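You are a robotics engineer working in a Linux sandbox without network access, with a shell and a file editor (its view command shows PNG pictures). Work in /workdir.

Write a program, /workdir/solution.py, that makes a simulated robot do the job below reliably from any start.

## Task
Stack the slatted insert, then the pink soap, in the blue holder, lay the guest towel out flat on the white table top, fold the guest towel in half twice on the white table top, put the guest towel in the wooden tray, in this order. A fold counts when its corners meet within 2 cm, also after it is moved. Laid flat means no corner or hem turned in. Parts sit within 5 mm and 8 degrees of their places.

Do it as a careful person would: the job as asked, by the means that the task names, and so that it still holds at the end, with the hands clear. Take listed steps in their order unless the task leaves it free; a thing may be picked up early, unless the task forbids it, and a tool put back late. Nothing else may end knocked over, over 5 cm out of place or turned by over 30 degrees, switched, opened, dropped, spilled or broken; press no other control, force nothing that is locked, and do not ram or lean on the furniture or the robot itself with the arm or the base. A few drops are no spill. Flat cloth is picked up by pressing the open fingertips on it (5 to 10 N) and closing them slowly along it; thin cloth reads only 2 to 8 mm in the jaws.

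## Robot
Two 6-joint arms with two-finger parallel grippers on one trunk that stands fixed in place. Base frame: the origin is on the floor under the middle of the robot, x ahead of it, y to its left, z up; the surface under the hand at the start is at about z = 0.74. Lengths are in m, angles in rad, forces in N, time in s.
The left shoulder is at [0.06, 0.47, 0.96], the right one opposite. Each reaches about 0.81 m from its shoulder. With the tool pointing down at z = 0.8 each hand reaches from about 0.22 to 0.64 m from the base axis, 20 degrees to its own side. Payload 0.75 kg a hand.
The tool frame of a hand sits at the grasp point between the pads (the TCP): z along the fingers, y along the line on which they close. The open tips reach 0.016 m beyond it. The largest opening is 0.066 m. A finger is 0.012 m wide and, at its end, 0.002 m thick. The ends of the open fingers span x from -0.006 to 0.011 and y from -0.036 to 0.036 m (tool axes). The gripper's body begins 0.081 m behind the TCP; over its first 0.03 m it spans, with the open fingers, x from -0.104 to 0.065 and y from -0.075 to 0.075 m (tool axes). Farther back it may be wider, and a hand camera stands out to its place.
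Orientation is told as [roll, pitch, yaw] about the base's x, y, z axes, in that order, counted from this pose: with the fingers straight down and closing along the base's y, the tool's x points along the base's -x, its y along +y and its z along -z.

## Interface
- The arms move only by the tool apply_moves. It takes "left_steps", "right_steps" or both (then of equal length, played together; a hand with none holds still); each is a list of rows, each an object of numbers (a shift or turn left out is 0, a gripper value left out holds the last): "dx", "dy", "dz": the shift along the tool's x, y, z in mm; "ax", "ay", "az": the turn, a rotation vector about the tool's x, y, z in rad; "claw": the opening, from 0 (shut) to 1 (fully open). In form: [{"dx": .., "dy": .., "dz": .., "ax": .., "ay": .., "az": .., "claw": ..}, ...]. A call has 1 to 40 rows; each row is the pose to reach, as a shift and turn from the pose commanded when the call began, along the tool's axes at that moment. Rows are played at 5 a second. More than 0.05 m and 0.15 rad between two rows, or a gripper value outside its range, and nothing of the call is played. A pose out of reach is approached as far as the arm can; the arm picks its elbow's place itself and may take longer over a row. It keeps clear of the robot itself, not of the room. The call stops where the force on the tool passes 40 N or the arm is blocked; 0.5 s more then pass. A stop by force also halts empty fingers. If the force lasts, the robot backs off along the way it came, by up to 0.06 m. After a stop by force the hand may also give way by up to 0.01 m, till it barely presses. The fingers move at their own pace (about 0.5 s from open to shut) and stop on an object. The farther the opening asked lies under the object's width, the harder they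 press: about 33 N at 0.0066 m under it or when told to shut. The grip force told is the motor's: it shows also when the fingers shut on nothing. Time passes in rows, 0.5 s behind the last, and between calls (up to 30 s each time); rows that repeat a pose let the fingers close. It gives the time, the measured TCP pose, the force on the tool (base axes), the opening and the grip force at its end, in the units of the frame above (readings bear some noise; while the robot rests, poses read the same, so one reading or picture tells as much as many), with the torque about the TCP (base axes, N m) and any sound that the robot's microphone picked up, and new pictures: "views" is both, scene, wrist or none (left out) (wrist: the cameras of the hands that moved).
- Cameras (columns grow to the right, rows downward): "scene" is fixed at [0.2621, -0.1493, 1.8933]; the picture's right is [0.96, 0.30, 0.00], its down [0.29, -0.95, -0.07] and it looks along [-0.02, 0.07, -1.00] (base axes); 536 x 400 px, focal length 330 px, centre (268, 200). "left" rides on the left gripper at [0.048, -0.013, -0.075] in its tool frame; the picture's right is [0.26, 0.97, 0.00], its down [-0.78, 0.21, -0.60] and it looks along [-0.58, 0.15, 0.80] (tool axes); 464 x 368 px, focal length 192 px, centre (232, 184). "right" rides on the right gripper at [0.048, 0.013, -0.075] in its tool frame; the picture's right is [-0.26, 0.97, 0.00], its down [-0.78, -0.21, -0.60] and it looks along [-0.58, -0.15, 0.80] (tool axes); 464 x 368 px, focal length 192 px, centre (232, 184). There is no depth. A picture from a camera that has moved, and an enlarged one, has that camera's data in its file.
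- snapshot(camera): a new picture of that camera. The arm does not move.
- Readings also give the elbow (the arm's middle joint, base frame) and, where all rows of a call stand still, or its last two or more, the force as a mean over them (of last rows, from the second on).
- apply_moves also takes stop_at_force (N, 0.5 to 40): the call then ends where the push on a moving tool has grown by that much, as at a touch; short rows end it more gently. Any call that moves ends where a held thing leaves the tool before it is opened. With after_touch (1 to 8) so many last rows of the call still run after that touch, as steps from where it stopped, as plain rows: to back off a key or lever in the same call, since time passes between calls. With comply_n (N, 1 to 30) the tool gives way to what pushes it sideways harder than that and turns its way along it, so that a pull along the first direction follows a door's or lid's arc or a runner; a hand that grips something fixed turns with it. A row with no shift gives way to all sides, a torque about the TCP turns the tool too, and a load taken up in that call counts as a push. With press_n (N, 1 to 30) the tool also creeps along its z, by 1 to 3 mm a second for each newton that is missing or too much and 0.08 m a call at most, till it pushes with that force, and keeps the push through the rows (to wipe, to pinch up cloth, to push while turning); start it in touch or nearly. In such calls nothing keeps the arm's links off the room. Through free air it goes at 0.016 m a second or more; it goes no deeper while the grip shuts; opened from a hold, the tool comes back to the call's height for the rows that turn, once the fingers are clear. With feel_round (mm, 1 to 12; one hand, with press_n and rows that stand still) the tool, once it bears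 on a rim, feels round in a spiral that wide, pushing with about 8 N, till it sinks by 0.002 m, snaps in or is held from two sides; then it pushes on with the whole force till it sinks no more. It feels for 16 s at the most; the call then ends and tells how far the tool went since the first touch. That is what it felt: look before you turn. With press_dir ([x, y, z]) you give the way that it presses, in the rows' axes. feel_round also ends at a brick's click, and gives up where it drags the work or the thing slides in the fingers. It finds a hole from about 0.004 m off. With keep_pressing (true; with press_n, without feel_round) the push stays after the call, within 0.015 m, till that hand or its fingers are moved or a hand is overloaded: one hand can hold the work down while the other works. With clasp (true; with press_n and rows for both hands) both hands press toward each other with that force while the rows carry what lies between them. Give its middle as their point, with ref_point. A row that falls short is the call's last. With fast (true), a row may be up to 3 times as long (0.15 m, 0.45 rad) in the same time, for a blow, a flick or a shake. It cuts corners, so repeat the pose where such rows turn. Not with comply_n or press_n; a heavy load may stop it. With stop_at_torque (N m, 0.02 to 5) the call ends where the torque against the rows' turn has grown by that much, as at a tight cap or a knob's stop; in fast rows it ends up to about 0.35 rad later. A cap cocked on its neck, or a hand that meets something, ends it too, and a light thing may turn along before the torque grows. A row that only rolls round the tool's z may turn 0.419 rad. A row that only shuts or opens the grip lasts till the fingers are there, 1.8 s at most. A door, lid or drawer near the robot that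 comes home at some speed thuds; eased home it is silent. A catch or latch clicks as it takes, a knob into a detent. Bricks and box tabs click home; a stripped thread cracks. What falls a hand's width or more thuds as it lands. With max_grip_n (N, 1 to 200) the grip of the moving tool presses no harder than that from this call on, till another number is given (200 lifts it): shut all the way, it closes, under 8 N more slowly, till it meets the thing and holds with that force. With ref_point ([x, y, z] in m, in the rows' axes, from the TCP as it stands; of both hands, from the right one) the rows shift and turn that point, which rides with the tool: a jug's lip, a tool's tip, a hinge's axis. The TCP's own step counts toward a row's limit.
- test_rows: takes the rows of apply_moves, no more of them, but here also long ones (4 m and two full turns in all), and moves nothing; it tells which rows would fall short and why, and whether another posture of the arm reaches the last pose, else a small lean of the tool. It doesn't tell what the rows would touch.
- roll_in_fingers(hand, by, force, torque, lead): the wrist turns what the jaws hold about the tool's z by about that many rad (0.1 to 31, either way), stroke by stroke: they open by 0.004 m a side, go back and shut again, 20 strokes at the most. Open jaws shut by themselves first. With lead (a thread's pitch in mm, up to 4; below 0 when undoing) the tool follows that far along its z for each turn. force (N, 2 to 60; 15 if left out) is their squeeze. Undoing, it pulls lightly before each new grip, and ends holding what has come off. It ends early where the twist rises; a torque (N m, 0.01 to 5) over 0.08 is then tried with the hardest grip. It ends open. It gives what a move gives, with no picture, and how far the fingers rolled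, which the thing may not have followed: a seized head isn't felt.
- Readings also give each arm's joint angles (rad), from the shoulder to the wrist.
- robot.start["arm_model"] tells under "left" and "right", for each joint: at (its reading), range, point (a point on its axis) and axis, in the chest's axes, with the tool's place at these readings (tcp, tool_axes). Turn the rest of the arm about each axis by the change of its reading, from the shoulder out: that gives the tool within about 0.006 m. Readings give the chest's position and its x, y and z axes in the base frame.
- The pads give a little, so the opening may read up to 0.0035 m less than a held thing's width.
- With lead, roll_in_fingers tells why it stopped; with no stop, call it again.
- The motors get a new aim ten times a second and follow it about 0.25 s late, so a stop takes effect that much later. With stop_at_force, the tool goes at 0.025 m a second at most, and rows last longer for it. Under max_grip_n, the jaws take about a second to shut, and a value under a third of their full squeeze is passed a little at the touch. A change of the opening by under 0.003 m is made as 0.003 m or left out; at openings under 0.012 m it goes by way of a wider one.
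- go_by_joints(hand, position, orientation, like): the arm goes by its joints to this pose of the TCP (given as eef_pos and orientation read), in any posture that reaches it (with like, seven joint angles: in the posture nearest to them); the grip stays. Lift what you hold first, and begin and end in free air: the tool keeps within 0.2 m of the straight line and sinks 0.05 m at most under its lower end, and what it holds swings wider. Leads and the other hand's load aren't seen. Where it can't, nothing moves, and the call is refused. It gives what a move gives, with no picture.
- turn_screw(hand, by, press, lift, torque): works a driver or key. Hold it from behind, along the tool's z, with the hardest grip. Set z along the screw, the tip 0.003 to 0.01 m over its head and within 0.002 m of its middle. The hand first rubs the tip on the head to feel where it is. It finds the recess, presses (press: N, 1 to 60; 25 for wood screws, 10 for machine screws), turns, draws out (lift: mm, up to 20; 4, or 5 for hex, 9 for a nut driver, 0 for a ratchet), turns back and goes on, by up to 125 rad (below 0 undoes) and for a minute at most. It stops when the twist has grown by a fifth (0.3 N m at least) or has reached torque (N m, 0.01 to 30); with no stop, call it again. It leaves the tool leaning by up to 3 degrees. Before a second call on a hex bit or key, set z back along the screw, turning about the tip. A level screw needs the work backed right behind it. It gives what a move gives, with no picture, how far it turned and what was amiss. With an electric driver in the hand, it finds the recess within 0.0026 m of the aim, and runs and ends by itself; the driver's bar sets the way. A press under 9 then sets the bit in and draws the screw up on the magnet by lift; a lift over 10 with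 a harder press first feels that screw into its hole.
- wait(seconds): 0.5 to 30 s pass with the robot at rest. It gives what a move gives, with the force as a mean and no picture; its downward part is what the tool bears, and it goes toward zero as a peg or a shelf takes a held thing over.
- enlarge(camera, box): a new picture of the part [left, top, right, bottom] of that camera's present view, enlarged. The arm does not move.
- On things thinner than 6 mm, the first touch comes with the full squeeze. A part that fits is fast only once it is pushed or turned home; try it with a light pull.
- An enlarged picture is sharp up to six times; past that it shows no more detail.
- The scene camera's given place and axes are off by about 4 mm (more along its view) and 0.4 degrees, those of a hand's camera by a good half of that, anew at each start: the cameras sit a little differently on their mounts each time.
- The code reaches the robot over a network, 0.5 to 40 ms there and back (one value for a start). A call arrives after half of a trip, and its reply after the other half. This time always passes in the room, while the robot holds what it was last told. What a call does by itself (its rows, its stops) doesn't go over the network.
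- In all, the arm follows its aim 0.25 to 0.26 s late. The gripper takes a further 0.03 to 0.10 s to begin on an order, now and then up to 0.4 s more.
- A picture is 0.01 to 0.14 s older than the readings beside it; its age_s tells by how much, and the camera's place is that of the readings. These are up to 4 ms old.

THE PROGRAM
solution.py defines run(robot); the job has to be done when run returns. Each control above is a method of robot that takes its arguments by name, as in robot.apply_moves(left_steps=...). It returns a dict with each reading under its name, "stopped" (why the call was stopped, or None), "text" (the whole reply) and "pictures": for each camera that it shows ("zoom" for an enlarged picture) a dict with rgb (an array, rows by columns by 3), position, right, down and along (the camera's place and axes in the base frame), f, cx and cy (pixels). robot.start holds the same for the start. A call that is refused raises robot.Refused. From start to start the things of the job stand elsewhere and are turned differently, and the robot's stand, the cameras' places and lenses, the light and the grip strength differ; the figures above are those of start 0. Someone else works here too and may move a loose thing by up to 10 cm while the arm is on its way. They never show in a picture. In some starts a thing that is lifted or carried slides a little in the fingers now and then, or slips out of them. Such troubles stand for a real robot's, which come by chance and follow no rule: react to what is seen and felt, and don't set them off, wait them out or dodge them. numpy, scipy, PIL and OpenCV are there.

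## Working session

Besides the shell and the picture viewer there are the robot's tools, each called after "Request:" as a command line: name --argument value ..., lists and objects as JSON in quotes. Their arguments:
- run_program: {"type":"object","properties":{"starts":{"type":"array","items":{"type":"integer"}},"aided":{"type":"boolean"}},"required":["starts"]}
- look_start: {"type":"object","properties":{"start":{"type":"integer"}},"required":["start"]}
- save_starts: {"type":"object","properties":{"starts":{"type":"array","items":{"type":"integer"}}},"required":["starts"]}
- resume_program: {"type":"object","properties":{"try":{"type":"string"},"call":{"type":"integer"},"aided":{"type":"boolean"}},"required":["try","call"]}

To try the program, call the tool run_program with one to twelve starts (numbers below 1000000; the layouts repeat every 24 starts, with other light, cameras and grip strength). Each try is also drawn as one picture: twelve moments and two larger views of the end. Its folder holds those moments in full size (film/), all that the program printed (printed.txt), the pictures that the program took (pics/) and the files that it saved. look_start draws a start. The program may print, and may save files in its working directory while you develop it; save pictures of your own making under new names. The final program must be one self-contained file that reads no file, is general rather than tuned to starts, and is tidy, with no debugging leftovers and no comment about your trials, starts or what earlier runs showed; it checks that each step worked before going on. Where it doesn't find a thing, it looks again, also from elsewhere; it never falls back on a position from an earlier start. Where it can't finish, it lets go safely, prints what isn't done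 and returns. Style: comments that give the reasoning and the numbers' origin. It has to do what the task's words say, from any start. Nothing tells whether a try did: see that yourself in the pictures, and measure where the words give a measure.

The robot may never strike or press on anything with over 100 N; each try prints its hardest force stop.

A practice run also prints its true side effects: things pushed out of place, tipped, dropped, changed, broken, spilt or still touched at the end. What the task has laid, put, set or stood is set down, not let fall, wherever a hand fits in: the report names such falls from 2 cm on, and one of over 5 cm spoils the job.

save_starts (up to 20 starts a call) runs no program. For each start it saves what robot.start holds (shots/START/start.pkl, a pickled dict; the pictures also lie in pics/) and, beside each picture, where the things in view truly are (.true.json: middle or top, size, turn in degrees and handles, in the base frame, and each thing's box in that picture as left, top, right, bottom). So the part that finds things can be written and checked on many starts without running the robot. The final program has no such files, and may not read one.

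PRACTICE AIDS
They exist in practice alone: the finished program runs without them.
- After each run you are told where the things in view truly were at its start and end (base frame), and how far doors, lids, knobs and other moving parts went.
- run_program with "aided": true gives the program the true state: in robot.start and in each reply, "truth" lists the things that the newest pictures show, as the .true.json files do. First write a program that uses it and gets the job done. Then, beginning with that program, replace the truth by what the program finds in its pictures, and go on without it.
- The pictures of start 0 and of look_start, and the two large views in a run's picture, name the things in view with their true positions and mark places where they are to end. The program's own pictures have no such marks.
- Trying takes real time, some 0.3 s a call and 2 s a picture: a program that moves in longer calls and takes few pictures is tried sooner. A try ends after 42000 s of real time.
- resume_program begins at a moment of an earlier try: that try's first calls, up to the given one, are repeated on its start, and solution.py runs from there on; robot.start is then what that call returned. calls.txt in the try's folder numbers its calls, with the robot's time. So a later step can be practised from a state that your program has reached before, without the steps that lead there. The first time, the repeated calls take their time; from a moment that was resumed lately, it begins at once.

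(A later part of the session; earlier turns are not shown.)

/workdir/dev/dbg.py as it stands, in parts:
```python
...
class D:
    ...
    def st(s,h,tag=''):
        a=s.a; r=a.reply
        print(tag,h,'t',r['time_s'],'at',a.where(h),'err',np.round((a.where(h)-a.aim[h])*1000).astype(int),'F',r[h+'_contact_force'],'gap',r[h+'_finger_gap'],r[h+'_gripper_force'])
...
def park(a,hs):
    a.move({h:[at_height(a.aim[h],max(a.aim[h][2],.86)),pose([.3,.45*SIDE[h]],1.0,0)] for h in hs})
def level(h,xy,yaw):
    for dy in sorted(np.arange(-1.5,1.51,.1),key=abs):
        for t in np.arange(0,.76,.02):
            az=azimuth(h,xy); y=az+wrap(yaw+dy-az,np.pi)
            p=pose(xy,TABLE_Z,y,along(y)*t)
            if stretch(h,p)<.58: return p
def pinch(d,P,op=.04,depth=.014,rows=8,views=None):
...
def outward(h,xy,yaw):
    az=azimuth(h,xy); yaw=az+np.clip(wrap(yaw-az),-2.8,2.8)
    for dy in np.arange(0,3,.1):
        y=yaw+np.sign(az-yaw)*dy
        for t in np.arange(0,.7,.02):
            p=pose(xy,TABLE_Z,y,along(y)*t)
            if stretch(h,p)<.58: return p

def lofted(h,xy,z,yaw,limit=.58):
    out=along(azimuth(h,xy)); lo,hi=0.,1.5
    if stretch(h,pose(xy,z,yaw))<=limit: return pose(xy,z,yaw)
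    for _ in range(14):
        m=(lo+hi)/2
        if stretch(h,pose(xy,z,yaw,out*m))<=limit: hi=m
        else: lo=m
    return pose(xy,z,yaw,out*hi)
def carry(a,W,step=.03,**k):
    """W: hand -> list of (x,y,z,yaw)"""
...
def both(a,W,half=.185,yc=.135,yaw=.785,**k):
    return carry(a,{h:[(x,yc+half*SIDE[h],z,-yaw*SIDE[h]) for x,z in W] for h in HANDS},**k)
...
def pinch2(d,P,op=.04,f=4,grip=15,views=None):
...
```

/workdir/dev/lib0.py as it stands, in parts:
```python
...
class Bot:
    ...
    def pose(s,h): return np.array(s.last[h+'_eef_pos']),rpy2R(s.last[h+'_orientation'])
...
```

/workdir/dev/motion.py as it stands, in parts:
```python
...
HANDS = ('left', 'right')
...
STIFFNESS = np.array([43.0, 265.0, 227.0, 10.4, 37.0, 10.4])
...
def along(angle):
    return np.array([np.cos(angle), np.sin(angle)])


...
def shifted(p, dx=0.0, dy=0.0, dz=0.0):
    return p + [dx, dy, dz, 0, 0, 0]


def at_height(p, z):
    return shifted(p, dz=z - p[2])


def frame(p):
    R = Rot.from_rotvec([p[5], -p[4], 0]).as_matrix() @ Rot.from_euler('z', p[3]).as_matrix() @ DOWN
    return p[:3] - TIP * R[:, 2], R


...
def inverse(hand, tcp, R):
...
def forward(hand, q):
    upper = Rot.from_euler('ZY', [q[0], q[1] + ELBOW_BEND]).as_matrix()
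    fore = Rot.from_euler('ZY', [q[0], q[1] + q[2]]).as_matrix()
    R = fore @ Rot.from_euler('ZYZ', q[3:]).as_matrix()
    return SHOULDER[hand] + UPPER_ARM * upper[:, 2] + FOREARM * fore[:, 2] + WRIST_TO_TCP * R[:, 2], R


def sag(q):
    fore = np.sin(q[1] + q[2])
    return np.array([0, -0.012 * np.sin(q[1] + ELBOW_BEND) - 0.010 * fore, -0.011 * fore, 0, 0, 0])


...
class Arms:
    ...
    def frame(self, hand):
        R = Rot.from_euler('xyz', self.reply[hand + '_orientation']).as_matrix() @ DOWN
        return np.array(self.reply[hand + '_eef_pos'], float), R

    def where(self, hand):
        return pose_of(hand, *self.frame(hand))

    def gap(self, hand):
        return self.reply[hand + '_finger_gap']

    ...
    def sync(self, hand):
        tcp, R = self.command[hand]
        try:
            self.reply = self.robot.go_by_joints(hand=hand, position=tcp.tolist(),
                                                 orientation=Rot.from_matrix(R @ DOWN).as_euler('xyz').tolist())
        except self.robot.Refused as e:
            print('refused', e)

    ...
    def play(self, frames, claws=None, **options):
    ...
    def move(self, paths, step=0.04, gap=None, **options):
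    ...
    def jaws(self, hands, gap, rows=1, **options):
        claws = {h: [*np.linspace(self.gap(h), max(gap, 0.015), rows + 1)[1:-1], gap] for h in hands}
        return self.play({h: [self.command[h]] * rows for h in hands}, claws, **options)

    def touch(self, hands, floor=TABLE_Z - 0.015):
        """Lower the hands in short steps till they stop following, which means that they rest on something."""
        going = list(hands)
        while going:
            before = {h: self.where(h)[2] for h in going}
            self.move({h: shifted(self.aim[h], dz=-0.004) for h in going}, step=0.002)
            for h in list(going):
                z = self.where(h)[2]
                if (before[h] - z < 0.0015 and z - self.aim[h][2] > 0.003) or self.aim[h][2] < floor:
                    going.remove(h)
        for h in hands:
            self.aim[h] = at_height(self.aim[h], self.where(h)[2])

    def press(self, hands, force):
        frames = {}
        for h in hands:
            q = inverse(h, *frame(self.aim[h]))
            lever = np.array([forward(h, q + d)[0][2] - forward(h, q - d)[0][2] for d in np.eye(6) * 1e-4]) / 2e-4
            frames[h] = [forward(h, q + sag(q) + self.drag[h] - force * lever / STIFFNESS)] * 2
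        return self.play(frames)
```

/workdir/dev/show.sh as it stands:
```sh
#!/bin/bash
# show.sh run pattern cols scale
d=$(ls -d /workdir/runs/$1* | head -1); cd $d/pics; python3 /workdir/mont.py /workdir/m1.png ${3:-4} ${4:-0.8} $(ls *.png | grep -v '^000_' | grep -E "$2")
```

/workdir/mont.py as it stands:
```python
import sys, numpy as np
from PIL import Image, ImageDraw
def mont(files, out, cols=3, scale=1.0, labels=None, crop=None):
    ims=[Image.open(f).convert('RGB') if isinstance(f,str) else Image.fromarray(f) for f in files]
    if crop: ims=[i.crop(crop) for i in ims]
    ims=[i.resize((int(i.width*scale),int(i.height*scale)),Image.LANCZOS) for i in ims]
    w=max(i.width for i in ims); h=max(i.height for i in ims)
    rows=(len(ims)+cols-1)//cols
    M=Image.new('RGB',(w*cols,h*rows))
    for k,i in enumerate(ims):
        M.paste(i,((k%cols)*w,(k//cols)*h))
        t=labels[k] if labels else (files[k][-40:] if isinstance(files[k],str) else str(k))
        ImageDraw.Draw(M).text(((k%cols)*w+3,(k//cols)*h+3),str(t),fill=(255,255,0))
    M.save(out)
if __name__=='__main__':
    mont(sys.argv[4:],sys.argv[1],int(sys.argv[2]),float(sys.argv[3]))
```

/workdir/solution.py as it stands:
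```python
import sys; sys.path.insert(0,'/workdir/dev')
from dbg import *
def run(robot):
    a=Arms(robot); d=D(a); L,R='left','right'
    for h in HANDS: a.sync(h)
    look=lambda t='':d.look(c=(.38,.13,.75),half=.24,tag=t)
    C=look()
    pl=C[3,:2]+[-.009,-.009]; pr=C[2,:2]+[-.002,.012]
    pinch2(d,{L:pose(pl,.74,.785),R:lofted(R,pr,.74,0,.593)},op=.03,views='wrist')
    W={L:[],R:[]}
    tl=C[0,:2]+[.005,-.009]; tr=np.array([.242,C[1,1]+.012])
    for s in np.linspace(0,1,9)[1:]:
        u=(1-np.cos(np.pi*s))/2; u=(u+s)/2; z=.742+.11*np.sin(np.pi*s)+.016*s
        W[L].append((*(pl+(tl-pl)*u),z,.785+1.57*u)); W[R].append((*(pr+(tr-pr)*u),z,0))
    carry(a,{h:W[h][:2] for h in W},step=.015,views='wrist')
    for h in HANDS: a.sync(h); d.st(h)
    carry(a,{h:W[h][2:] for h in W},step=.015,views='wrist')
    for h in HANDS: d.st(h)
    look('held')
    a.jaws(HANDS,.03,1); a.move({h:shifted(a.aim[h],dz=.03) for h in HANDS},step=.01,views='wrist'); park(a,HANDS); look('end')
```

View /workdir/m1.png

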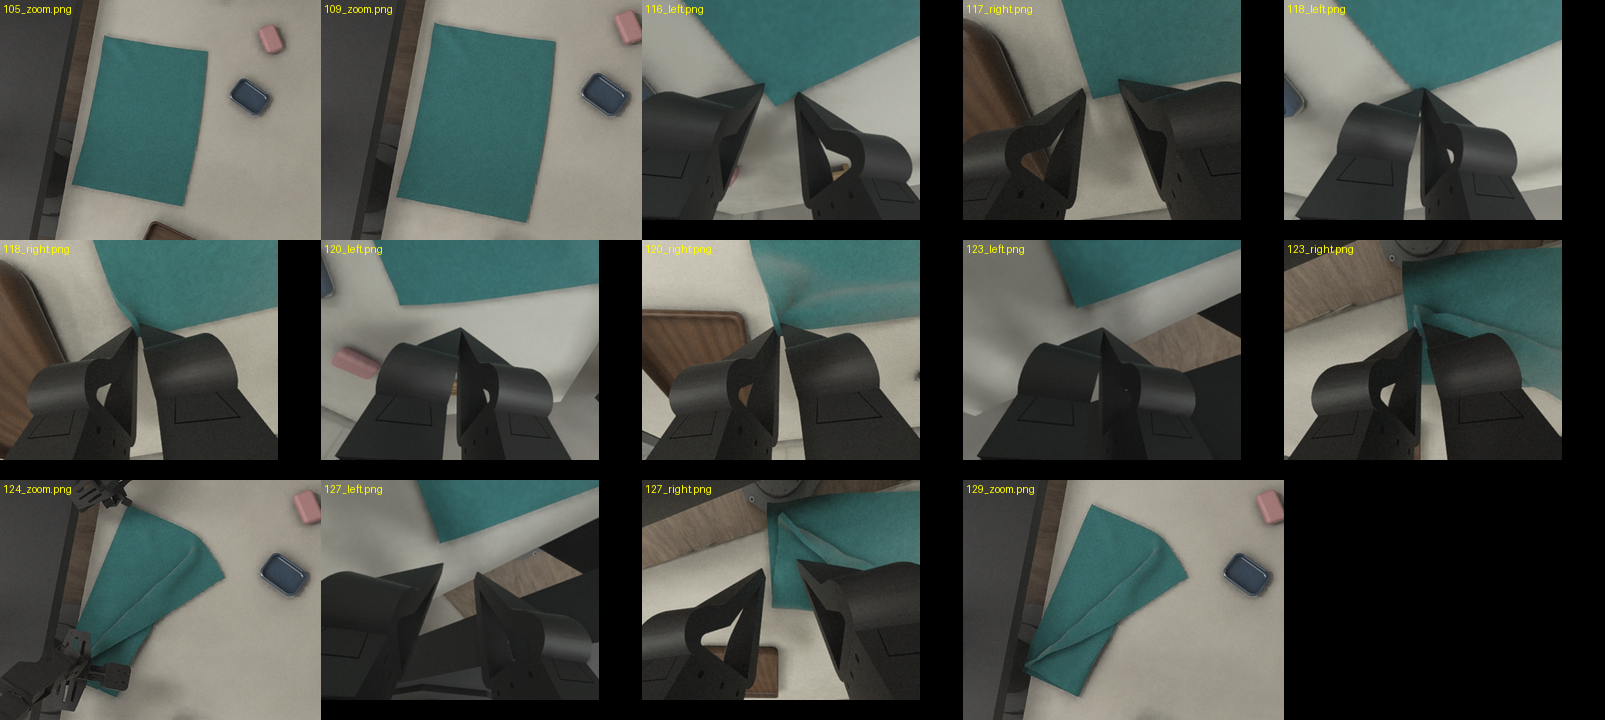

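```bash
cd /workdir
python3 - <<'E'
s=open('solution.py').read()
s=s.replace("pl=C[3,:2]+[-.009,-.009]; pr=C[2,:2]+[-.002,.012]","pl=C[3,:2]+[-.007,-.015]; pr=C[2,:2]+[0,.015]")
s=s.replace("{L:pose(pl,.74,.785),R:lofted(R,pr,.74,0,.593)}","{L:pose(pl,.74,-1.57),R:outward(R,pr,1.57)}")
s=s.replace("tl=C[0,:2]+[.005,-.009]; tr=np.array([.242,C[1,1]+.012])","tl=C[0,:2]+[.012,-.015]; tr=np.array([.25,C[1,1]+.015])")
s=s.replace(".785+1.57*u","-1.57").replace("z,0))","z,1.57))")
open('solution.py','w').write(s)
E
```

```text
(no output)
```

Request:
resume_program --try "021_start3" --call 83 --aided true

```text
start 3: the program ran to its end; ended at 180 s after 23 calls; force stops 0; side effects: none; picture: runs/025_start3/film.png
truly, at the start (base frame, m): soap holder middle [0.629, 0.221, 0.748], turned -28.0 degrees; slatted insert middle [0.513, 0.506, 0.748], turned 166.0 degrees; guest soap middle [0.664, 0.379, 0.753], turned 119.0 degrees; guest towel middle [0.306, 0.349, 0.761], its own corners [[0.305, 0.44, 0.743], [0.262, 0.318, 0.743], [0.317, 0.212, 0.743], [0.381, 0.451, 0.743]], 28% lying open; white table top top [0.57, 0.03, 0.74], turned -90.0 degrees; towel tray top [0.564, -0.248, 0.746], turned -107.0 degrees; wooden tray middle [0.564, -0.248, 0.751], turned -107.0 degrees
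truly, at the end (base frame, m): soap holder middle [0.629, 0.221, 0.748], turned -28.0 degrees; slatted insert middle [0.513, 0.506, 0.748], turned 166.0 degrees; guest soap middle [0.664, 0.379, 0.753], turned 119.0 degrees; guest towel middle [0.377, 0.131, 0.743], its own corners [[0.244, 0.333, 0.751], [0.238, -0.064, 0.743], [0.507, -0.072, 0.743], [0.52, 0.322, 0.743]], 100% lying open; white table top top [0.57, 0.03, 0.74], turned -90.0 degrees; towel tray top [0.564, -0.248, 0.746], turned -107.0 degrees; wooden tray middle [0.564, -0.248, 0.751], turned -107.0 degrees
 towel {'top_z': 0.753, 'own_corners': [[0.242, 0.33, 0.753], [0.227, -0.057, 0.743], [0.502, -0.071, 0.743], [0.508, 0.327, 0.743]], 'lies_open': 0.98} [0.387, 0.275, 0.398, 0.266, 0.478, 0.476]
down left t 159.8 at [ 0.505  0.31   0.743 -1.571  0.016 -0.006] err [ 4 -2  0 -1 16 -6] F [-1.7, 1.1, 6.2] gap 0.0296 0.1
down right t 159.8 at [ 0.511 -0.049  0.743  1.57   0.021  0.197] err [ 8  4  1  0 21 17] F [-7.5, -6.1, 6.4] gap 0.0303 0.6
shut left t 165.4 at [ 0.506  0.31   0.744 -1.567  0.016 -0.007] err [ 5 -1  0  3 16 -7] F [-3.4, 0.5, 3.5] gap 0.0 16.3
shut right t 165.4 at [ 0.511 -0.047  0.743  1.573  0.02   0.204] err [ 8  6  1  3 20 24] F [-3.7, -3.5, 5.3] gap 0.0 0.9
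   !! stopped in row 4 (left hand): the held thing left the tool; the commanded pose is now the measured one []
 left t 167.9 at [ 0.479  0.313  0.78  -1.566 -0.017  0.006] err [0 0 0 0 0 0] F [-2.0, 0.2, -0.6] gap 0.0 16.3
 right t 168.6 at [ 0.48  -0.057  0.759  1.567 -0.021  0.08 ] err [-1  0  0  1 -2 -4] F [-5.2, -4.0, 0.0] gap 0.0 0.1
 left t 173.9 at [ 0.253  0.317  0.756 -1.567 -0.002  0.002] err [-1  2 -2  3 -2  2] F [0.4, 0.6, 1.8] gap 0.0 16.2
 right t 173.9 at [ 0.252 -0.043  0.756  1.566  0.005  0.002] err [ 2 -1 -2 -4  5  2] F [1.2, -0.1, 0.4] gap 0.0 0.1
held towel {'top_z': 0.751, 'own_corners': [[0.244, 0.333, 0.751], [0.238, -0.064, 0.743], [0.507, -0.072, 0.743], [0.52, 0.322, 0.743]], 'lies_open': 1.0} [0.397, 0.269, 0.394, 0.276, 0.483, 0.478]
end towel {'top_z': 0.751, 'own_corners': [[0.244, 0.333, 0.751], [0.238, -0.064, 0.743], [0.507, -0.072, 0.743], [0.52, 0.322, 0.743]], 'lies_open': 1.0} [0.397, 0.269, 0.394, 0.276, 0.483, 0.478]
```

```bash
cd /workdir && dev/show.sh 025 'left|right|zoom' 5 0.6; tail -1 runs/025*/calls.txt
```

```text
106 180.2 s enlarge
```

View /workdir/m1.png

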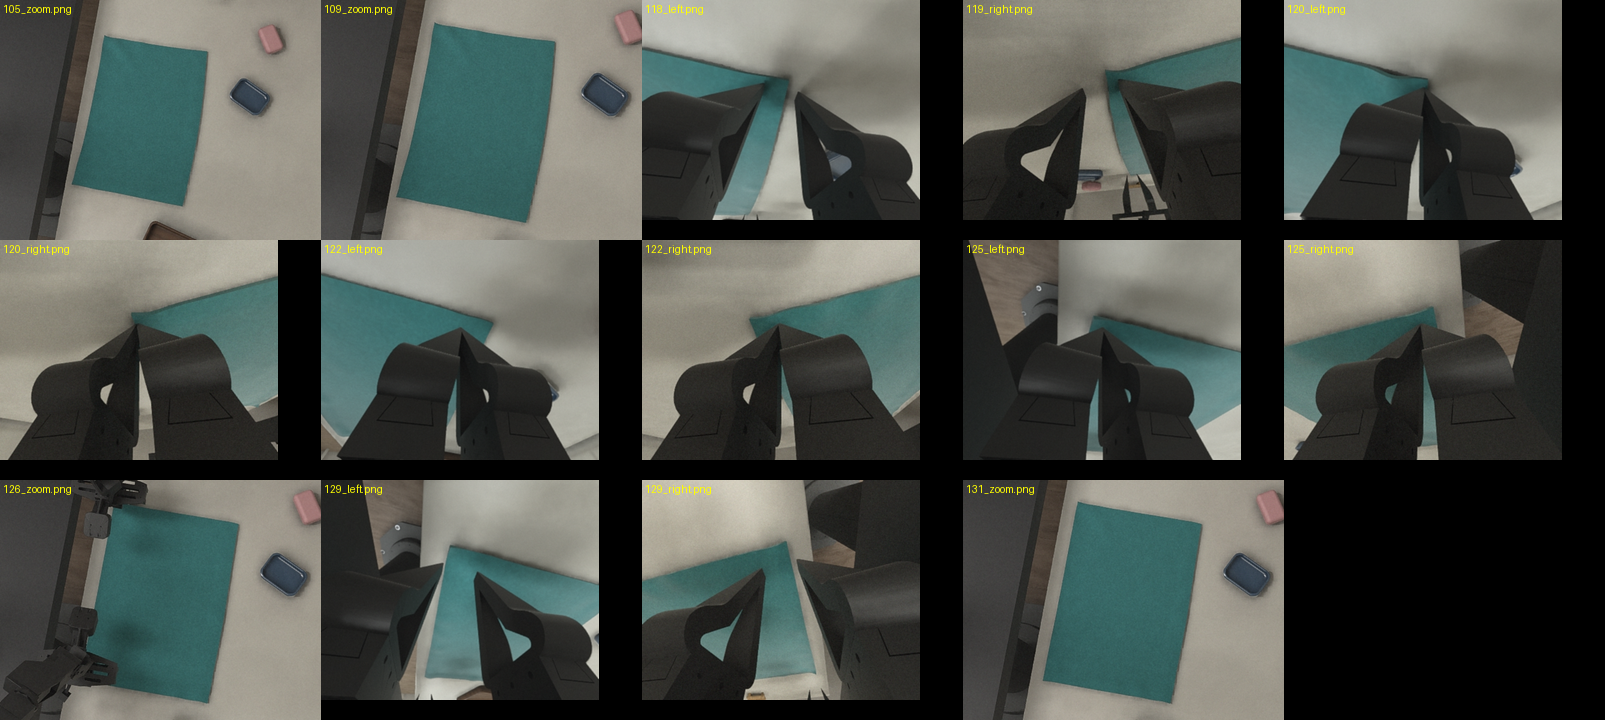

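```bash
cd /workdir
cat > solution.py <<'E'
import sys; sys.path.insert(0,'/workdir/dev')
from dbg import *
def run(robot):
    a=Arms(robot); d=D(a); L,R='left','right'
    for h in HANDS: a.sync(h)
    look=lambda t='':d.look(c=(.40,.13,.75),half=.24,tag=t)
    C=look()
    pl=C[3,:2]+[-.015,-.013]; pr=C[2,:2]+[-.017,.011]
    pinch2(d,{L:pose(pl,.74,-2.356),R:outward(R,pr,2.356)},op=.03,views='wrist')
    k=dict(yaw=2.356,yc=.125)
    both(a,[(.48,.82)],**k)
    for h in HANDS: a.sync(h)
    both(a,[(.40,1.03),(.50,1.03)],**k); robot.wait(seconds=1)
    both(a,[(.50,1.0),(.38,.94),(.345,.895),(.40,.85),(.44,.80)],views='wrist',**k)
    C=look('half')
    T={L:C[0,:2]+[-.008,-.012],R:C[1,:2]+[-.008,.012]}
    carry(a,{h:[(*T[h],.77,a.aim[h][3]),(*T[h],.756,a.aim[h][3])] for h in HANDS},step=.01,views='wrist')
    look('held')
    a.jaws(HANDS,.03,1); a.move({h:shifted(a.aim[h],dz=.03) for h in HANDS},step=.01); park(a,HANDS); look('end')
E
```

```text
(no output)
```

Request:
resume_program --try "025_start3" --call 106 --aided true

```text
start 3: the program ran to its end; ended at 226 s after 28 calls; force stops 0; side effects: none; picture: runs/026_start3/film.png
truly, at the start (base frame, m): soap holder middle [0.629, 0.221, 0.748], turned -28.0 degrees; slatted insert middle [0.513, 0.506, 0.748], turned 166.0 degrees; guest soap middle [0.664, 0.379, 0.753], turned 119.0 degrees; guest towel middle [0.306, 0.349, 0.761], its own corners [[0.305, 0.44, 0.743], [0.262, 0.318, 0.743], [0.317, 0.212, 0.743], [0.381, 0.451, 0.743]], 28% lying open; white table top top [0.57, 0.03, 0.74], turned -90.0 degrees; towel tray top [0.564, -0.248, 0.746], turned -107.0 degrees; wooden tray middle [0.564, -0.248, 0.751], turned -107.0 degrees
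truly, at the end (base frame, m): soap holder middle [0.629, 0.221, 0.748], turned -28.0 degrees; slatted insert middle [0.513, 0.506, 0.748], turned 166.0 degrees; guest soap middle [0.664, 0.379, 0.753], turned 119.0 degrees; guest towel middle [0.422, -0.015, 0.754], its own corners [[0.315, 0.141, 0.748], [0.499, -0.024, 0.751], [0.512, -0.004, 0.764], [0.58, 0.059, 0.748]], 43% lying open; white table top top [0.57, 0.03, 0.74], turned -90.0 degrees; towel tray top [0.564, -0.248, 0.746], turned -107.0 degrees; wooden tray middle [0.564, -0.248, 0.751], turned -107.0 degrees
 towel {'top_z': 0.751, 'own_corners': [[0.244, 0.333, 0.751], [0.238, -0.064, 0.743], [0.507, -0.072, 0.743], [0.52, 0.322, 0.743]], 'lies_open': 1.0} [0.397, 0.269, 0.394, 0.276, 0.483, 0.478]
down left t 195.9 at [ 0.513  0.306  0.743 -2.358  0.029 -0.008] err [ 7 -3  0 -2 29 -8] F [-4.8, 1.1, 6.2] gap 0.03 0.2
down right t 195.9 at [ 0.496 -0.053  0.741  2.049 -0.117  0.284] err [ 8  3  0 -7 23 19] F [-6.6, -5.9, 6.3] gap 0.03 0.7
shut left t 201.4 at [ 0.514  0.305  0.744 -2.355  0.035 -0.012] err [  8  -4   1   1  35 -12] F [-2.7, 2.3, 5.1] gap 0.0 1.6
shut right t 201.4 at [ 0.496 -0.05   0.741  2.045 -0.109  0.291] err [  8   6   0 -11  31  26] F [1.9, 1.9, 5.5] gap 0.0041 16.7
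half towel {'top_z': 0.813, 'own_corners': [[0.313, 0.14, 0.749], [0.501, -0.019, 0.755], [0.453, -0.072, 0.813], [0.581, 0.074, 0.75]], 'lies_open': 0.44} [0.246, 0.092, 0.204, 0.276, 0.262, 0.123]
held towel {'top_z': 0.789, 'own_corners': [[0.313, 0.14, 0.749], [0.508, -0.021, 0.747], [0.506, -0.018, 0.773], [0.581, 0.073, 0.75]], 'lies_open': 0.44} [0.253, 0.026, 0.12, 0.276, 0.251, 0.119]
end towel {'top_z': 0.789, 'own_corners': [[0.315, 0.141, 0.748], [0.499, -0.024, 0.751], [0.512, -0.004, 0.764], [0.58, 0.059, 0.748]], 'lies_open': 0.43} [0.247, 0.027, 0.094, 0.277, 0.245, 0.116]
```

```bash
cd /workdir && dev/show.sh 026 'left|right|zoom' 5 0.6; tail -1 runs/026*/calls.txt
```

```text
134 226.2 s enlarge
```

View /workdir/m1.png

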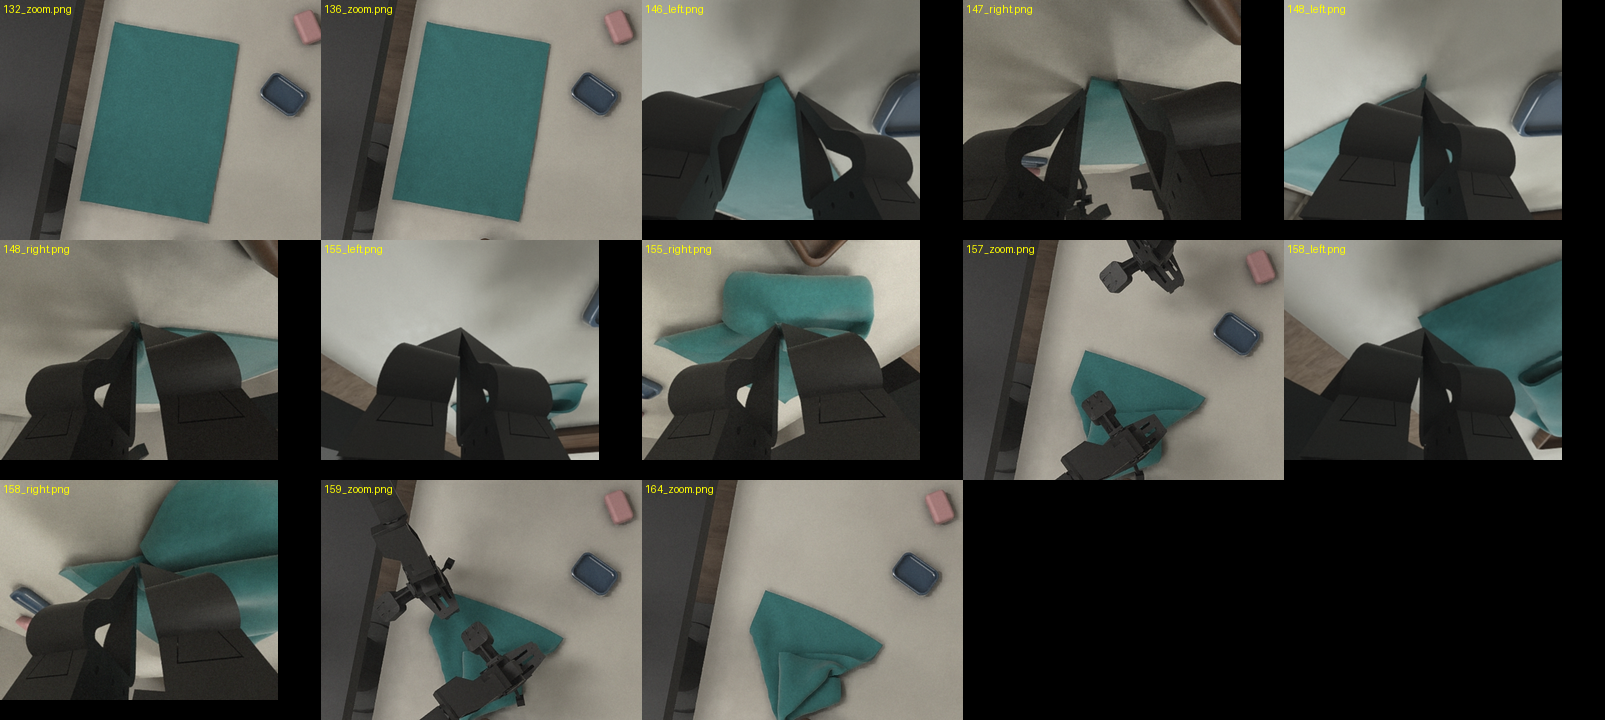

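```bash
cd /workdir && python3 - <<'E'
s=open('dev/motion.py').read()
i=s.index("    def touch(self")
s=s[:i]+'''    def press(self, hands, force, rows=1):
        frames = {}
        for h in hands:
            q = inverse(h, *frame(self.aim[h]))
            lever = np.array([forward(h, q + d)[0][2] - forward(h, q - d)[0][2] for d in np.eye(6) * 1e-4]) / 2e-4
            frames[h] = [forward(h, q + sag(q) + self.drag[h] - force * lever / STIFFNESS)] * rows
        return self.play(frames)

    def bear(self, hands, force):
        for _ in range(25):
            before = {h: self.where(h)[2] for h in hands}
            for h in hands:
                self.aim[h] = at_height(self.aim[h], before[h] - 0.001)
            self.press(hands, 2.0)
            if all(before[h] - self.where(h)[2] < 0.0005 for h in hands):
                break
        for h in hands:
            self.aim[h], self.drag[h] = at_height(self.aim[h], self.where(h)[2]), np.zeros(6)
        self.press(hands, force)
'''
open('dev/motion.py','w').write(s)
s=open('dev/dbg.py').read()
s+='''
def pinch(d,P,op=.04,f=7,grip=15,rows=1,views=None,quiet=False,high=.82):
    a=d.a; V={'views':views} if views else {}
    a.move({h:[at_height(p,max(high,min(.9,a.aim[h][2]))),shifted(p,dz=.03)] for h,p in P.items()},gap=op); 
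    a.move({h:shifted(p,dz=.006+.011*np.linalg.norm(p[4:])) for h,p in P.items()},step=.005)
    a.bear(list(P),f)
    o={h:'e%s z%.1f F%.0f'%(np.round((a.where(h)-a.aim[h])[:2]*1000).astype(int),(a.where(h)[2]-.74)*1000,a.reply[h+'_contact_force'][2]) for h in P}
    if views:
        for h in P: a.robot.snapshot(camera=h)
    a.jaws(list(P),0.,rows,max_grip_n=grip,**V)
    for h in P:
        o[h]+=' gap%.1f %.0fN'%(a.gap(h)*1000,a.reply[h+'_gripper_force'])
        if not quiet: print('pinch',h,o[h])
    return o
'''
open('dev/dbg.py','w').write(s)
E
cat > solution.py <<'E'
import sys; sys.path.insert(0,'/workdir/dev')
from dbg import *
import io,contextlib
def run(robot):
    a=Arms(robot); d=D(a); L,R='left','right'
    for h in HANDS: a.sync(h)
    def look():
        with contextlib.redirect_stdout(io.StringIO()): return d.look(c=(.40,.13,.75),half=.24)
    K={L:3,R:2}; B={L:-2.356,R:2.2}
    C=look()
    for op,dep,lat,rows,f in [(.06,.016,0,1,6),(.06,.016,.005,1,6),(.06,.011,0,1,6),(.06,.02,0,1,6),(.06,.016,0,4,6),(.025,.024,0,1,7),(.025,.024,.005,1,7),(.025,.019,0,1,7),(.02,.02,0,1,7),(.04,.014,0,1,7),(.04,.014,.005,1,7),(.04,.019,0,1,7)]:
        P={h:outward(h,C[K[h],:2]+along(B[h])*dep+along(B[h]+1.57)*lat,B[h]) for h in HANDS}
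        o=pinch(d,P,op=op,f=f,rows=rows,quiet=True,high=.78)
        a.move({h:shifted(a.aim[h],-.004,0,.025) for h in HANDS},step=.01); g={h:a.gap(h) for h in HANDS}
        C1=look(); W={h:a.where(h) for h in HANDS}
        a.move({h:at_height(P[h],.749) for h in HANDS},step=.01); a.jaws(HANDS,.03,1); a.move({h:at_height(P[h],.78) for h in HANDS},step=.01)
        C2=look()
        print(op,dep,lat,rows,f)
        for h in HANDS:
            k=K[h]; print('  ',h[0],o[h],'-> %.1f'%(g[h]*1000),'tip',np.round((C1[k]-W[h][:3])*1000).astype(int),'after',np.round((C2[k]-C[k])[:2]*1000).astype(int),int(round(C2[k,2]*1000-740)))
        C=C2
E
```

```text
(no output)
```

Request:
resume_program --try "025_start3" --call 106 --aided true

```text
start 3: the program ran to its end; ended at 369 s after 166 calls; force stops 0; side effects: none; picture: runs/027_start3/film.png
truly, at the start (base frame, m): soap holder middle [0.629, 0.221, 0.748], turned -28.0 degrees; slatted insert middle [0.513, 0.506, 0.748], turned 166.0 degrees; guest soap middle [0.664, 0.379, 0.753], turned 119.0 degrees; guest towel middle [0.306, 0.349, 0.761], its own corners [[0.305, 0.44, 0.743], [0.262, 0.318, 0.743], [0.317, 0.212, 0.743], [0.381, 0.451, 0.743]], 28% lying open; white table top top [0.57, 0.03, 0.74], turned -90.0 degrees; towel tray top [0.564, -0.248, 0.746], turned -107.0 degrees; wooden tray middle [0.564, -0.248, 0.751], turned -107.0 degrees
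truly, at the end (base frame, m): soap holder middle [0.629, 0.221, 0.748], turned -28.0 degrees; slatted insert middle [0.513, 0.506, 0.748], turned 166.0 degrees; guest soap middle [0.664, 0.379, 0.753], turned 119.0 degrees; guest towel middle [0.439, 0.134, 0.743], its own corners [[0.275, 0.309, 0.749], [0.343, -0.083, 0.743], [0.609, -0.027, 0.746], [0.541, 0.353, 0.745]], 99% lying open; white table top top [0.57, 0.03, 0.74], turned -90.0 degrees; towel tray top [0.564, -0.248, 0.746], turned -107.0 degrees; wooden tray middle [0.564, -0.248, 0.751], turned -107.0 degrees
0.06 0.016 0 1 6
   l e[-5  1] z0.7 F9 gap3.7 17N -> 3.7 tip [8 8 2] after [1 3] 3
   r e[ 1 -1] z-0.4 F10 gap3.0 17N -> 3.0 tip [ 3 -5  3] after [5 6] 3
   !! stopped in row 3 (right hand): the held thing left the tool; the commanded pose is now the measured one []
0.06 0.016 0.005 1 6
   l e[-1  0] z0.8 F6 gap2.6 16N -> 2.6 tip [7 8 1] after [0 4] 3
   r e[ 2 -5] z0.0 F9 gap0.7 4N -> 0.0 tip [ 23   2 -14] after [3 6] 6
0.06 0.011 0 1 6
   l e[-1  1] z0.8 F4 gap2.6 17N -> 2.2 tip [6 6 1] after [0 1] 4
   r e[ 2 -2] z0.1 F10 gap2.6 33N -> 3.0 tip [ 3 -3  6] after [8 4] 4
0.06 0.02 0 1 6
   l e[-1  0] z0.5 F7 gap2.6 17N -> 3.0 tip [7 7 3] after [-5  8] 3
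   r e[ 2 -5] z0.4 F6 gap3.0 17N -> 3.0 tip [ 3 -8  3] after [18  9] 6
0.06 0.016 0 4 6
   l e[0 1] z0.5 F5 gap2.6 16N -> 2.6 tip [7 7 2] after [-4  6] 3
   r e[ 4 -4] z3.3 F8 gap3.0 17N -> 3.0 tip [ 4 -5 11] after [17  7] 7
   !! stopped in row 3 (left hand): the held thing left the tool; the commanded pose is now the measured one []
0.025 0.024 0 1 7
   l e[-1 -1] z3.0 F8 gap0.0 21N -> 0.0 tip [ 26  19 -20] after [2 3] 3
   r e[ 0 -2] z3.5 F9 gap3.0 15N -> 2.6 tip [ 3 -8 -1] after [ 5 -1] 7
   !! stopped in row 3 (right hand): the held thing left the tool; the commanded pose is now the measured one []
0.025 0.024 0.005 1 7
   l e[-1  1] z3.0 F9 gap0.0 4N -> 0.0 tip [ 27  17 -21] after [ 7 -2] 3
   r e[ 3 -3] z4.1 F8 gap0.0 7N -> 0.0 tip [ 29 -16 -18] after [ 5 -1] 7
   !! stopped in row 3 (right hand): the held thing left the tool; the commanded pose is now the measured one []
0.025 0.019 0 1 7
   l e[ 0 -1] z3.1 F8 gap0.0 12N -> 0.0 tip [ 24  14 -21] after [3 2] 3
   r e[ 5 -3] z3.9 F9 gap0.0 9N -> 0.0 tip [ 24 -12 -19] after [7 1] 3
0.02 0.02 0 1 7
   l e[-1  0] z3.4 F6 gap0.0 2N -> 0.0 tip [ 25  12 -19] after [ 4 -1] 3
   r e[1 0] z4.3 F9 gap2.6 17N -> 2.6 tip [ 2 -9  1] after [5 0] 5
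0.04 0.014 0 1 7
   l e[-1  0] z3.0 F7 gap4.1 16N -> 4.1 tip [8 9 9] after [4 5] 3
   r e[ 2 -8] z4.6 F5 gap0.7 2N -> 0.0 tip [ 27  10 -27] after [11 21] 6
0.04 0.014 0.005 1 7
   l e[-2  0] z0.2 F10 gap2.6 18N -> 2.6 tip [7 7 2] after [-1  4] 3
   r e[-3 -3] z5.9 F5 gap2.6 17N -> 2.2 tip [ 4 -2  1] after [ 8 -2] 6
   !! stopped in row 3 (left hand): the held thing left the tool; the commanded pose is now the measured one []
0.04 0.019 0 1 7
   l e[0 1] z3.2 F6 gap2.2 15N -> 0.0 tip [ 32   9 -19] after [10 -2] 5
   r e[-1 -2] z6.2 F4 gap3.0 18N -> 3.0 tip [ 4 -4  4] after [10 -5] 6
```

```bash
cd /workdir
sed -i 's/if stretch(h,p)<.58: return p/if stretch(h,p)<.588: return p/' dev/dbg.py
cat >> dev/dbg.py <<'E'
import io,contextlib
def quiet(d,c=(.40,.13,.75),half=.24):
    with contextlib.redirect_stdout(io.StringIO()): return d.look(c=c,half=half)
def take(d,K,B,dep=.017):
    a=d.a; todo=list(K)
    for _ in range(3):
        C=quiet(d)
        pinch(d,{h:outward(h,C[K[h],:2]+along(B[h])*dep,B[h]) for h in todo},op=.06,f=6,high=.78)
        a.move({h:shifted(a.aim[h],dz=.02) for h in todo},step=.01)
        todo=[h for h in K if a.gap(h)<.0015]
        if not todo: return
    raise SystemExit
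E
cat > solution.py <<'E'
import sys; sys.path.insert(0,'/workdir/dev')
from dbg import *
def run(robot):
    a=Arms(robot); d=D(a); L,R='left','right'
    for h in HANDS: a.sync(h)
    look=lambda t='':d.look(c=(.38,.13,.75),half=.24,tag=t)
    take(d,{L:3,R:2},{L:-2.356,R:2.356}); C=look()
    W={L:[],R:[]}; pl,pr=a.aim[L][:2],a.aim[R][:2]
    tl=C[0,:2]+[.012,-.008]; tr=np.array([.252,C[1,1]+.008])
    for s in np.linspace(0,1,9)[1:]:
        u=(1-np.cos(np.pi*s))/2; u=(u+s)/2; z=.76+.10*np.sin(np.pi*s)
        W[L].append((*(pl+(tl-pl)*u),z,-2.356+1.57*u)); W[R].append((*(pr+(tr-pr)*u),z,2.356-1.57*u))
    carry(a,{h:W[h][:4] for h in W},step=.015); look('mid')
    carry(a,{h:W[h][4:] for h in W},step=.015,views='wrist')
    for h in HANDS: d.st(h)
    look('held')
    a.jaws(HANDS,.03,1); a.move({h:shifted(a.aim[h],dz=.03) for h in HANDS},step=.01,views='wrist'); park(a,HANDS); look('end')
E
```

```text
(no output)
```

Request:
resume_program --try "025_start3" --call 106 --aided true

```text
start 3: the program ran to its end; ended at 210 s after 21 calls; force stops 0; side effects: none; picture: runs/028_start3/film.png
truly, at the start (base frame, m): soap holder middle [0.629, 0.221, 0.748], turned -28.0 degrees; slatted insert middle [0.513, 0.506, 0.748], turned 166.0 degrees; guest soap middle [0.664, 0.379, 0.753], turned 119.0 degrees; guest towel middle [0.306, 0.349, 0.761], its own corners [[0.305, 0.44, 0.743], [0.262, 0.318, 0.743], [0.317, 0.212, 0.743], [0.381, 0.451, 0.743]], 28% lying open; white table top top [0.57, 0.03, 0.74], turned -90.0 degrees; towel tray top [0.564, -0.248, 0.746], turned -107.0 degrees; wooden tray middle [0.564, -0.248, 0.751], turned -107.0 degrees
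truly, at the end (base frame, m): soap holder middle [0.629, 0.221, 0.748], turned -28.0 degrees; slatted insert middle [0.513, 0.506, 0.748], turned 166.0 degrees; guest soap middle [0.664, 0.379, 0.753], turned 119.0 degrees; guest towel middle [0.292, 0.14, 0.746], its own corners [[0.252, 0.335, 0.744], [0.235, -0.059, 0.743], [0.199, -0.033, 0.748], [0.223, 0.34, 0.745]], 53% lying open; white table top top [0.57, 0.03, 0.74], turned -90.0 degrees; towel tray top [0.564, -0.248, 0.746], turned -107.0 degrees; wooden tray middle [0.564, -0.248, 0.751], turned -107.0 degrees
pinch left e[-3  1] z0.9 F4 gap3.7 18N
pinch right e[-1  0] z-0.3 F9 gap2.6 17N
 towel {'top_z': 0.772, 'own_corners': [[0.253, 0.335, 0.747], [0.238, -0.063, 0.743], [0.496, -0.066, 0.759], [0.513, 0.317, 0.759]], 'lies_open': 0.94} [0.398, 0.259, 0.383, 0.261, 0.469, 0.469]
mid towel {'top_z': 0.871, 'own_corners': [[0.251, 0.335, 0.748], [0.238, -0.063, 0.743], [0.372, -0.062, 0.857], [0.388, 0.333, 0.861]], 'lies_open': 0.55} [0.398, 0.176, 0.395, 0.178, 0.429, 0.44]
 left t 203.1 at [ 0.264  0.325  0.758 -0.792 -0.001 -0.006] err [-1 -2 -2 -6 -1 -6] F [0.1, -2.6, 1.6] gap 0.003 14.8
 right t 203.1 at [ 0.252 -0.052  0.761  0.794  0.003  0.007] err [0 3 1 8 3 7] F [1.4, 3.1, 1.0] gap 0.0026 17.5
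held towel {'top_z': 0.773, 'own_corners': [[0.251, 0.333, 0.749], [0.237, -0.063, 0.743], [0.249, -0.059, 0.763], [0.257, 0.335, 0.76]], 'lies_open': 0.45} [0.396, 0.024, 0.394, 0.013, 0.392, 0.399]
end towel {'top_z': 0.759, 'own_corners': [[0.252, 0.335, 0.744], [0.235, -0.059, 0.743], [0.199, -0.033, 0.748], [0.223, 0.34, 0.745]], 'lies_open': 0.53} [0.394, 0.045, 0.374, 0.029, 0.372, 0.399]
```

```bash
cd /workdir && cat > dev/last.sh <<'E'
#!/bin/bash
# last.sh N cols scale [regex] : montage of last N pics of the newest run
d=$(ls -d /workdir/runs/* | tail -1); tail -1 $d/calls.txt; cd $d/pics; python3 /workdir/mont.py /workdir/m1.png ${2:-4} ${3:-0.7} $(ls *.png | grep -v '^000_' | grep -E "${4:-.}" | sort -n | tail -$1)
E
chmod +x dev/last.sh; dev/last.sh 7 4 0.7
```

```text
127 210.4 s enlarge
```

View /workdir/m1.png

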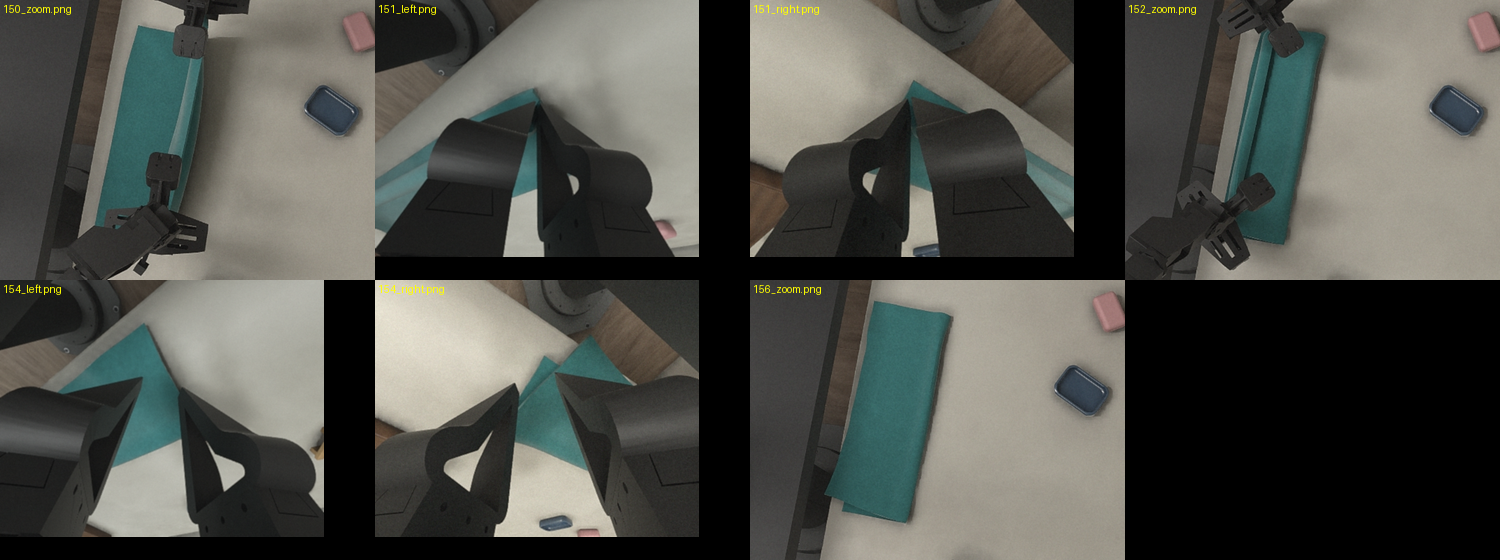

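```bash
cd /workdir
cat > solution.py <<'E'
import sys; sys.path.insert(0,'/workdir/dev')
from dbg import *
def run(robot):
    a=Arms(robot); d=D(a); L,R='left','right'
    for h in HANDS: a.sync(h)
    look=lambda t='':d.look(c=(.40,.13,.75),half=.24,tag=t)
    k=dict(yaw=2.356,yc=.125,half=.19)
    both(a,[(.48,.82),(.40,1.03),(.50,1.03)],**k); robot.wait(seconds=1); look('hang')
    both(a,[(.50,1.01),(.38,.95),(.345,.905),(.38,.86),(.43,.81)],views='wrist',**k)
    C=look('half')
    T={L:C[0,:2]+[-.008,-.008],R:C[1,:2]+[-.008,.008]}
    carry(a,{h:[(*T[h],.77,a.aim[h][3]),(*T[h],.754,a.aim[h][3])] for h in HANDS},step=.01,views='wrist')
    look('held')
    a.jaws(HANDS,.03,1); a.move({h:shifted(a.aim[h],dz=.03) for h in HANDS},step=.01); park(a,HANDS); look('end')
E
sed -n 112,119p runs/028*/calls.txt | tr '\n' ';'
```

```text
112 189.2 s apply_moves;113 189.9 s apply_moves;114 190.6 s apply_moves;115 191.4 s apply_moves;116 192.1 s apply_moves;117 196.3 s apply_moves;118 197.2 s apply_moves;119 197.2 s enlarge;
```

Request:
resume_program --try "028_start3" --call 119 --aided true

```text
start 3: the program ran to its end; ended at 217 s after 14 calls; force stops 0; side effects: none; picture: runs/029_start3/film.png
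truly, at the start (base frame, m): soap holder middle [0.629, 0.221, 0.748], turned -28.0 degrees; slatted insert middle [0.513, 0.506, 0.748], turned 166.0 degrees; guest soap middle [0.664, 0.379, 0.753], turned 119.0 degrees; guest towel middle [0.306, 0.349, 0.761], its own corners [[0.305, 0.44, 0.743], [0.262, 0.318, 0.743], [0.317, 0.212, 0.743], [0.381, 0.451, 0.743]], 28% lying open; white table top top [0.57, 0.03, 0.74], turned -90.0 degrees; towel tray top [0.564, -0.248, 0.746], turned -107.0 degrees; wooden tray middle [0.564, -0.248, 0.751], turned -107.0 degrees
truly, at the end (base frame, m): soap holder middle [0.629, 0.221, 0.748], turned -28.0 degrees; slatted insert middle [0.513, 0.506, 0.748], turned 166.0 degrees; guest soap middle [0.664, 0.379, 0.753], turned 119.0 degrees; guest towel middle [0.397, 0.13, 0.747], its own corners [[0.454, 0.328, 0.743], [0.453, -0.069, 0.748], [0.465, -0.061, 0.743], [0.474, 0.322, 0.743]], 49% lying open; white table top top [0.57, 0.03, 0.74], turned -90.0 degrees; towel tray top [0.564, -0.248, 0.746], turned -107.0 degrees; wooden tray middle [0.564, -0.248, 0.751], turned -107.0 degrees
hang towel {'top_z': 1.041, 'own_corners': [[0.484, 0.33, 0.784], [0.509, -0.064, 0.777], [0.5, -0.069, 1.026], [0.508, 0.32, 1.033]], 'lies_open': 0.13} [0.395, 0.249, 0.389, 0.25, 0.467, 0.462]
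half towel {'top_z': 0.824, 'own_corners': [[0.456, 0.326, 0.743], [0.452, -0.07, 0.75], [0.434, -0.068, 0.814], [0.441, 0.319, 0.812]], 'lies_open': 0.47} [0.396, 0.067, 0.387, 0.071, 0.401, 0.394]
held towel {'top_z': 0.771, 'own_corners': [[0.454, 0.327, 0.743], [0.453, -0.07, 0.748], [0.445, -0.067, 0.754], [0.458, 0.323, 0.757]], 'lies_open': 0.46} [0.397, 0.01, 0.39, 0.015, 0.394, 0.393]
end towel {'top_z': 0.76, 'own_corners': [[0.454, 0.328, 0.743], [0.453, -0.069, 0.748], [0.465, -0.061, 0.743], [0.474, 0.322, 0.743]], 'lies_open': 0.49} [0.397, 0.015, 0.383, 0.021, 0.389, 0.392]
```

```bash
cd /workdir && dev/last.sh 8 4 0.7
```

```text
133 217.0 s enlarge
```

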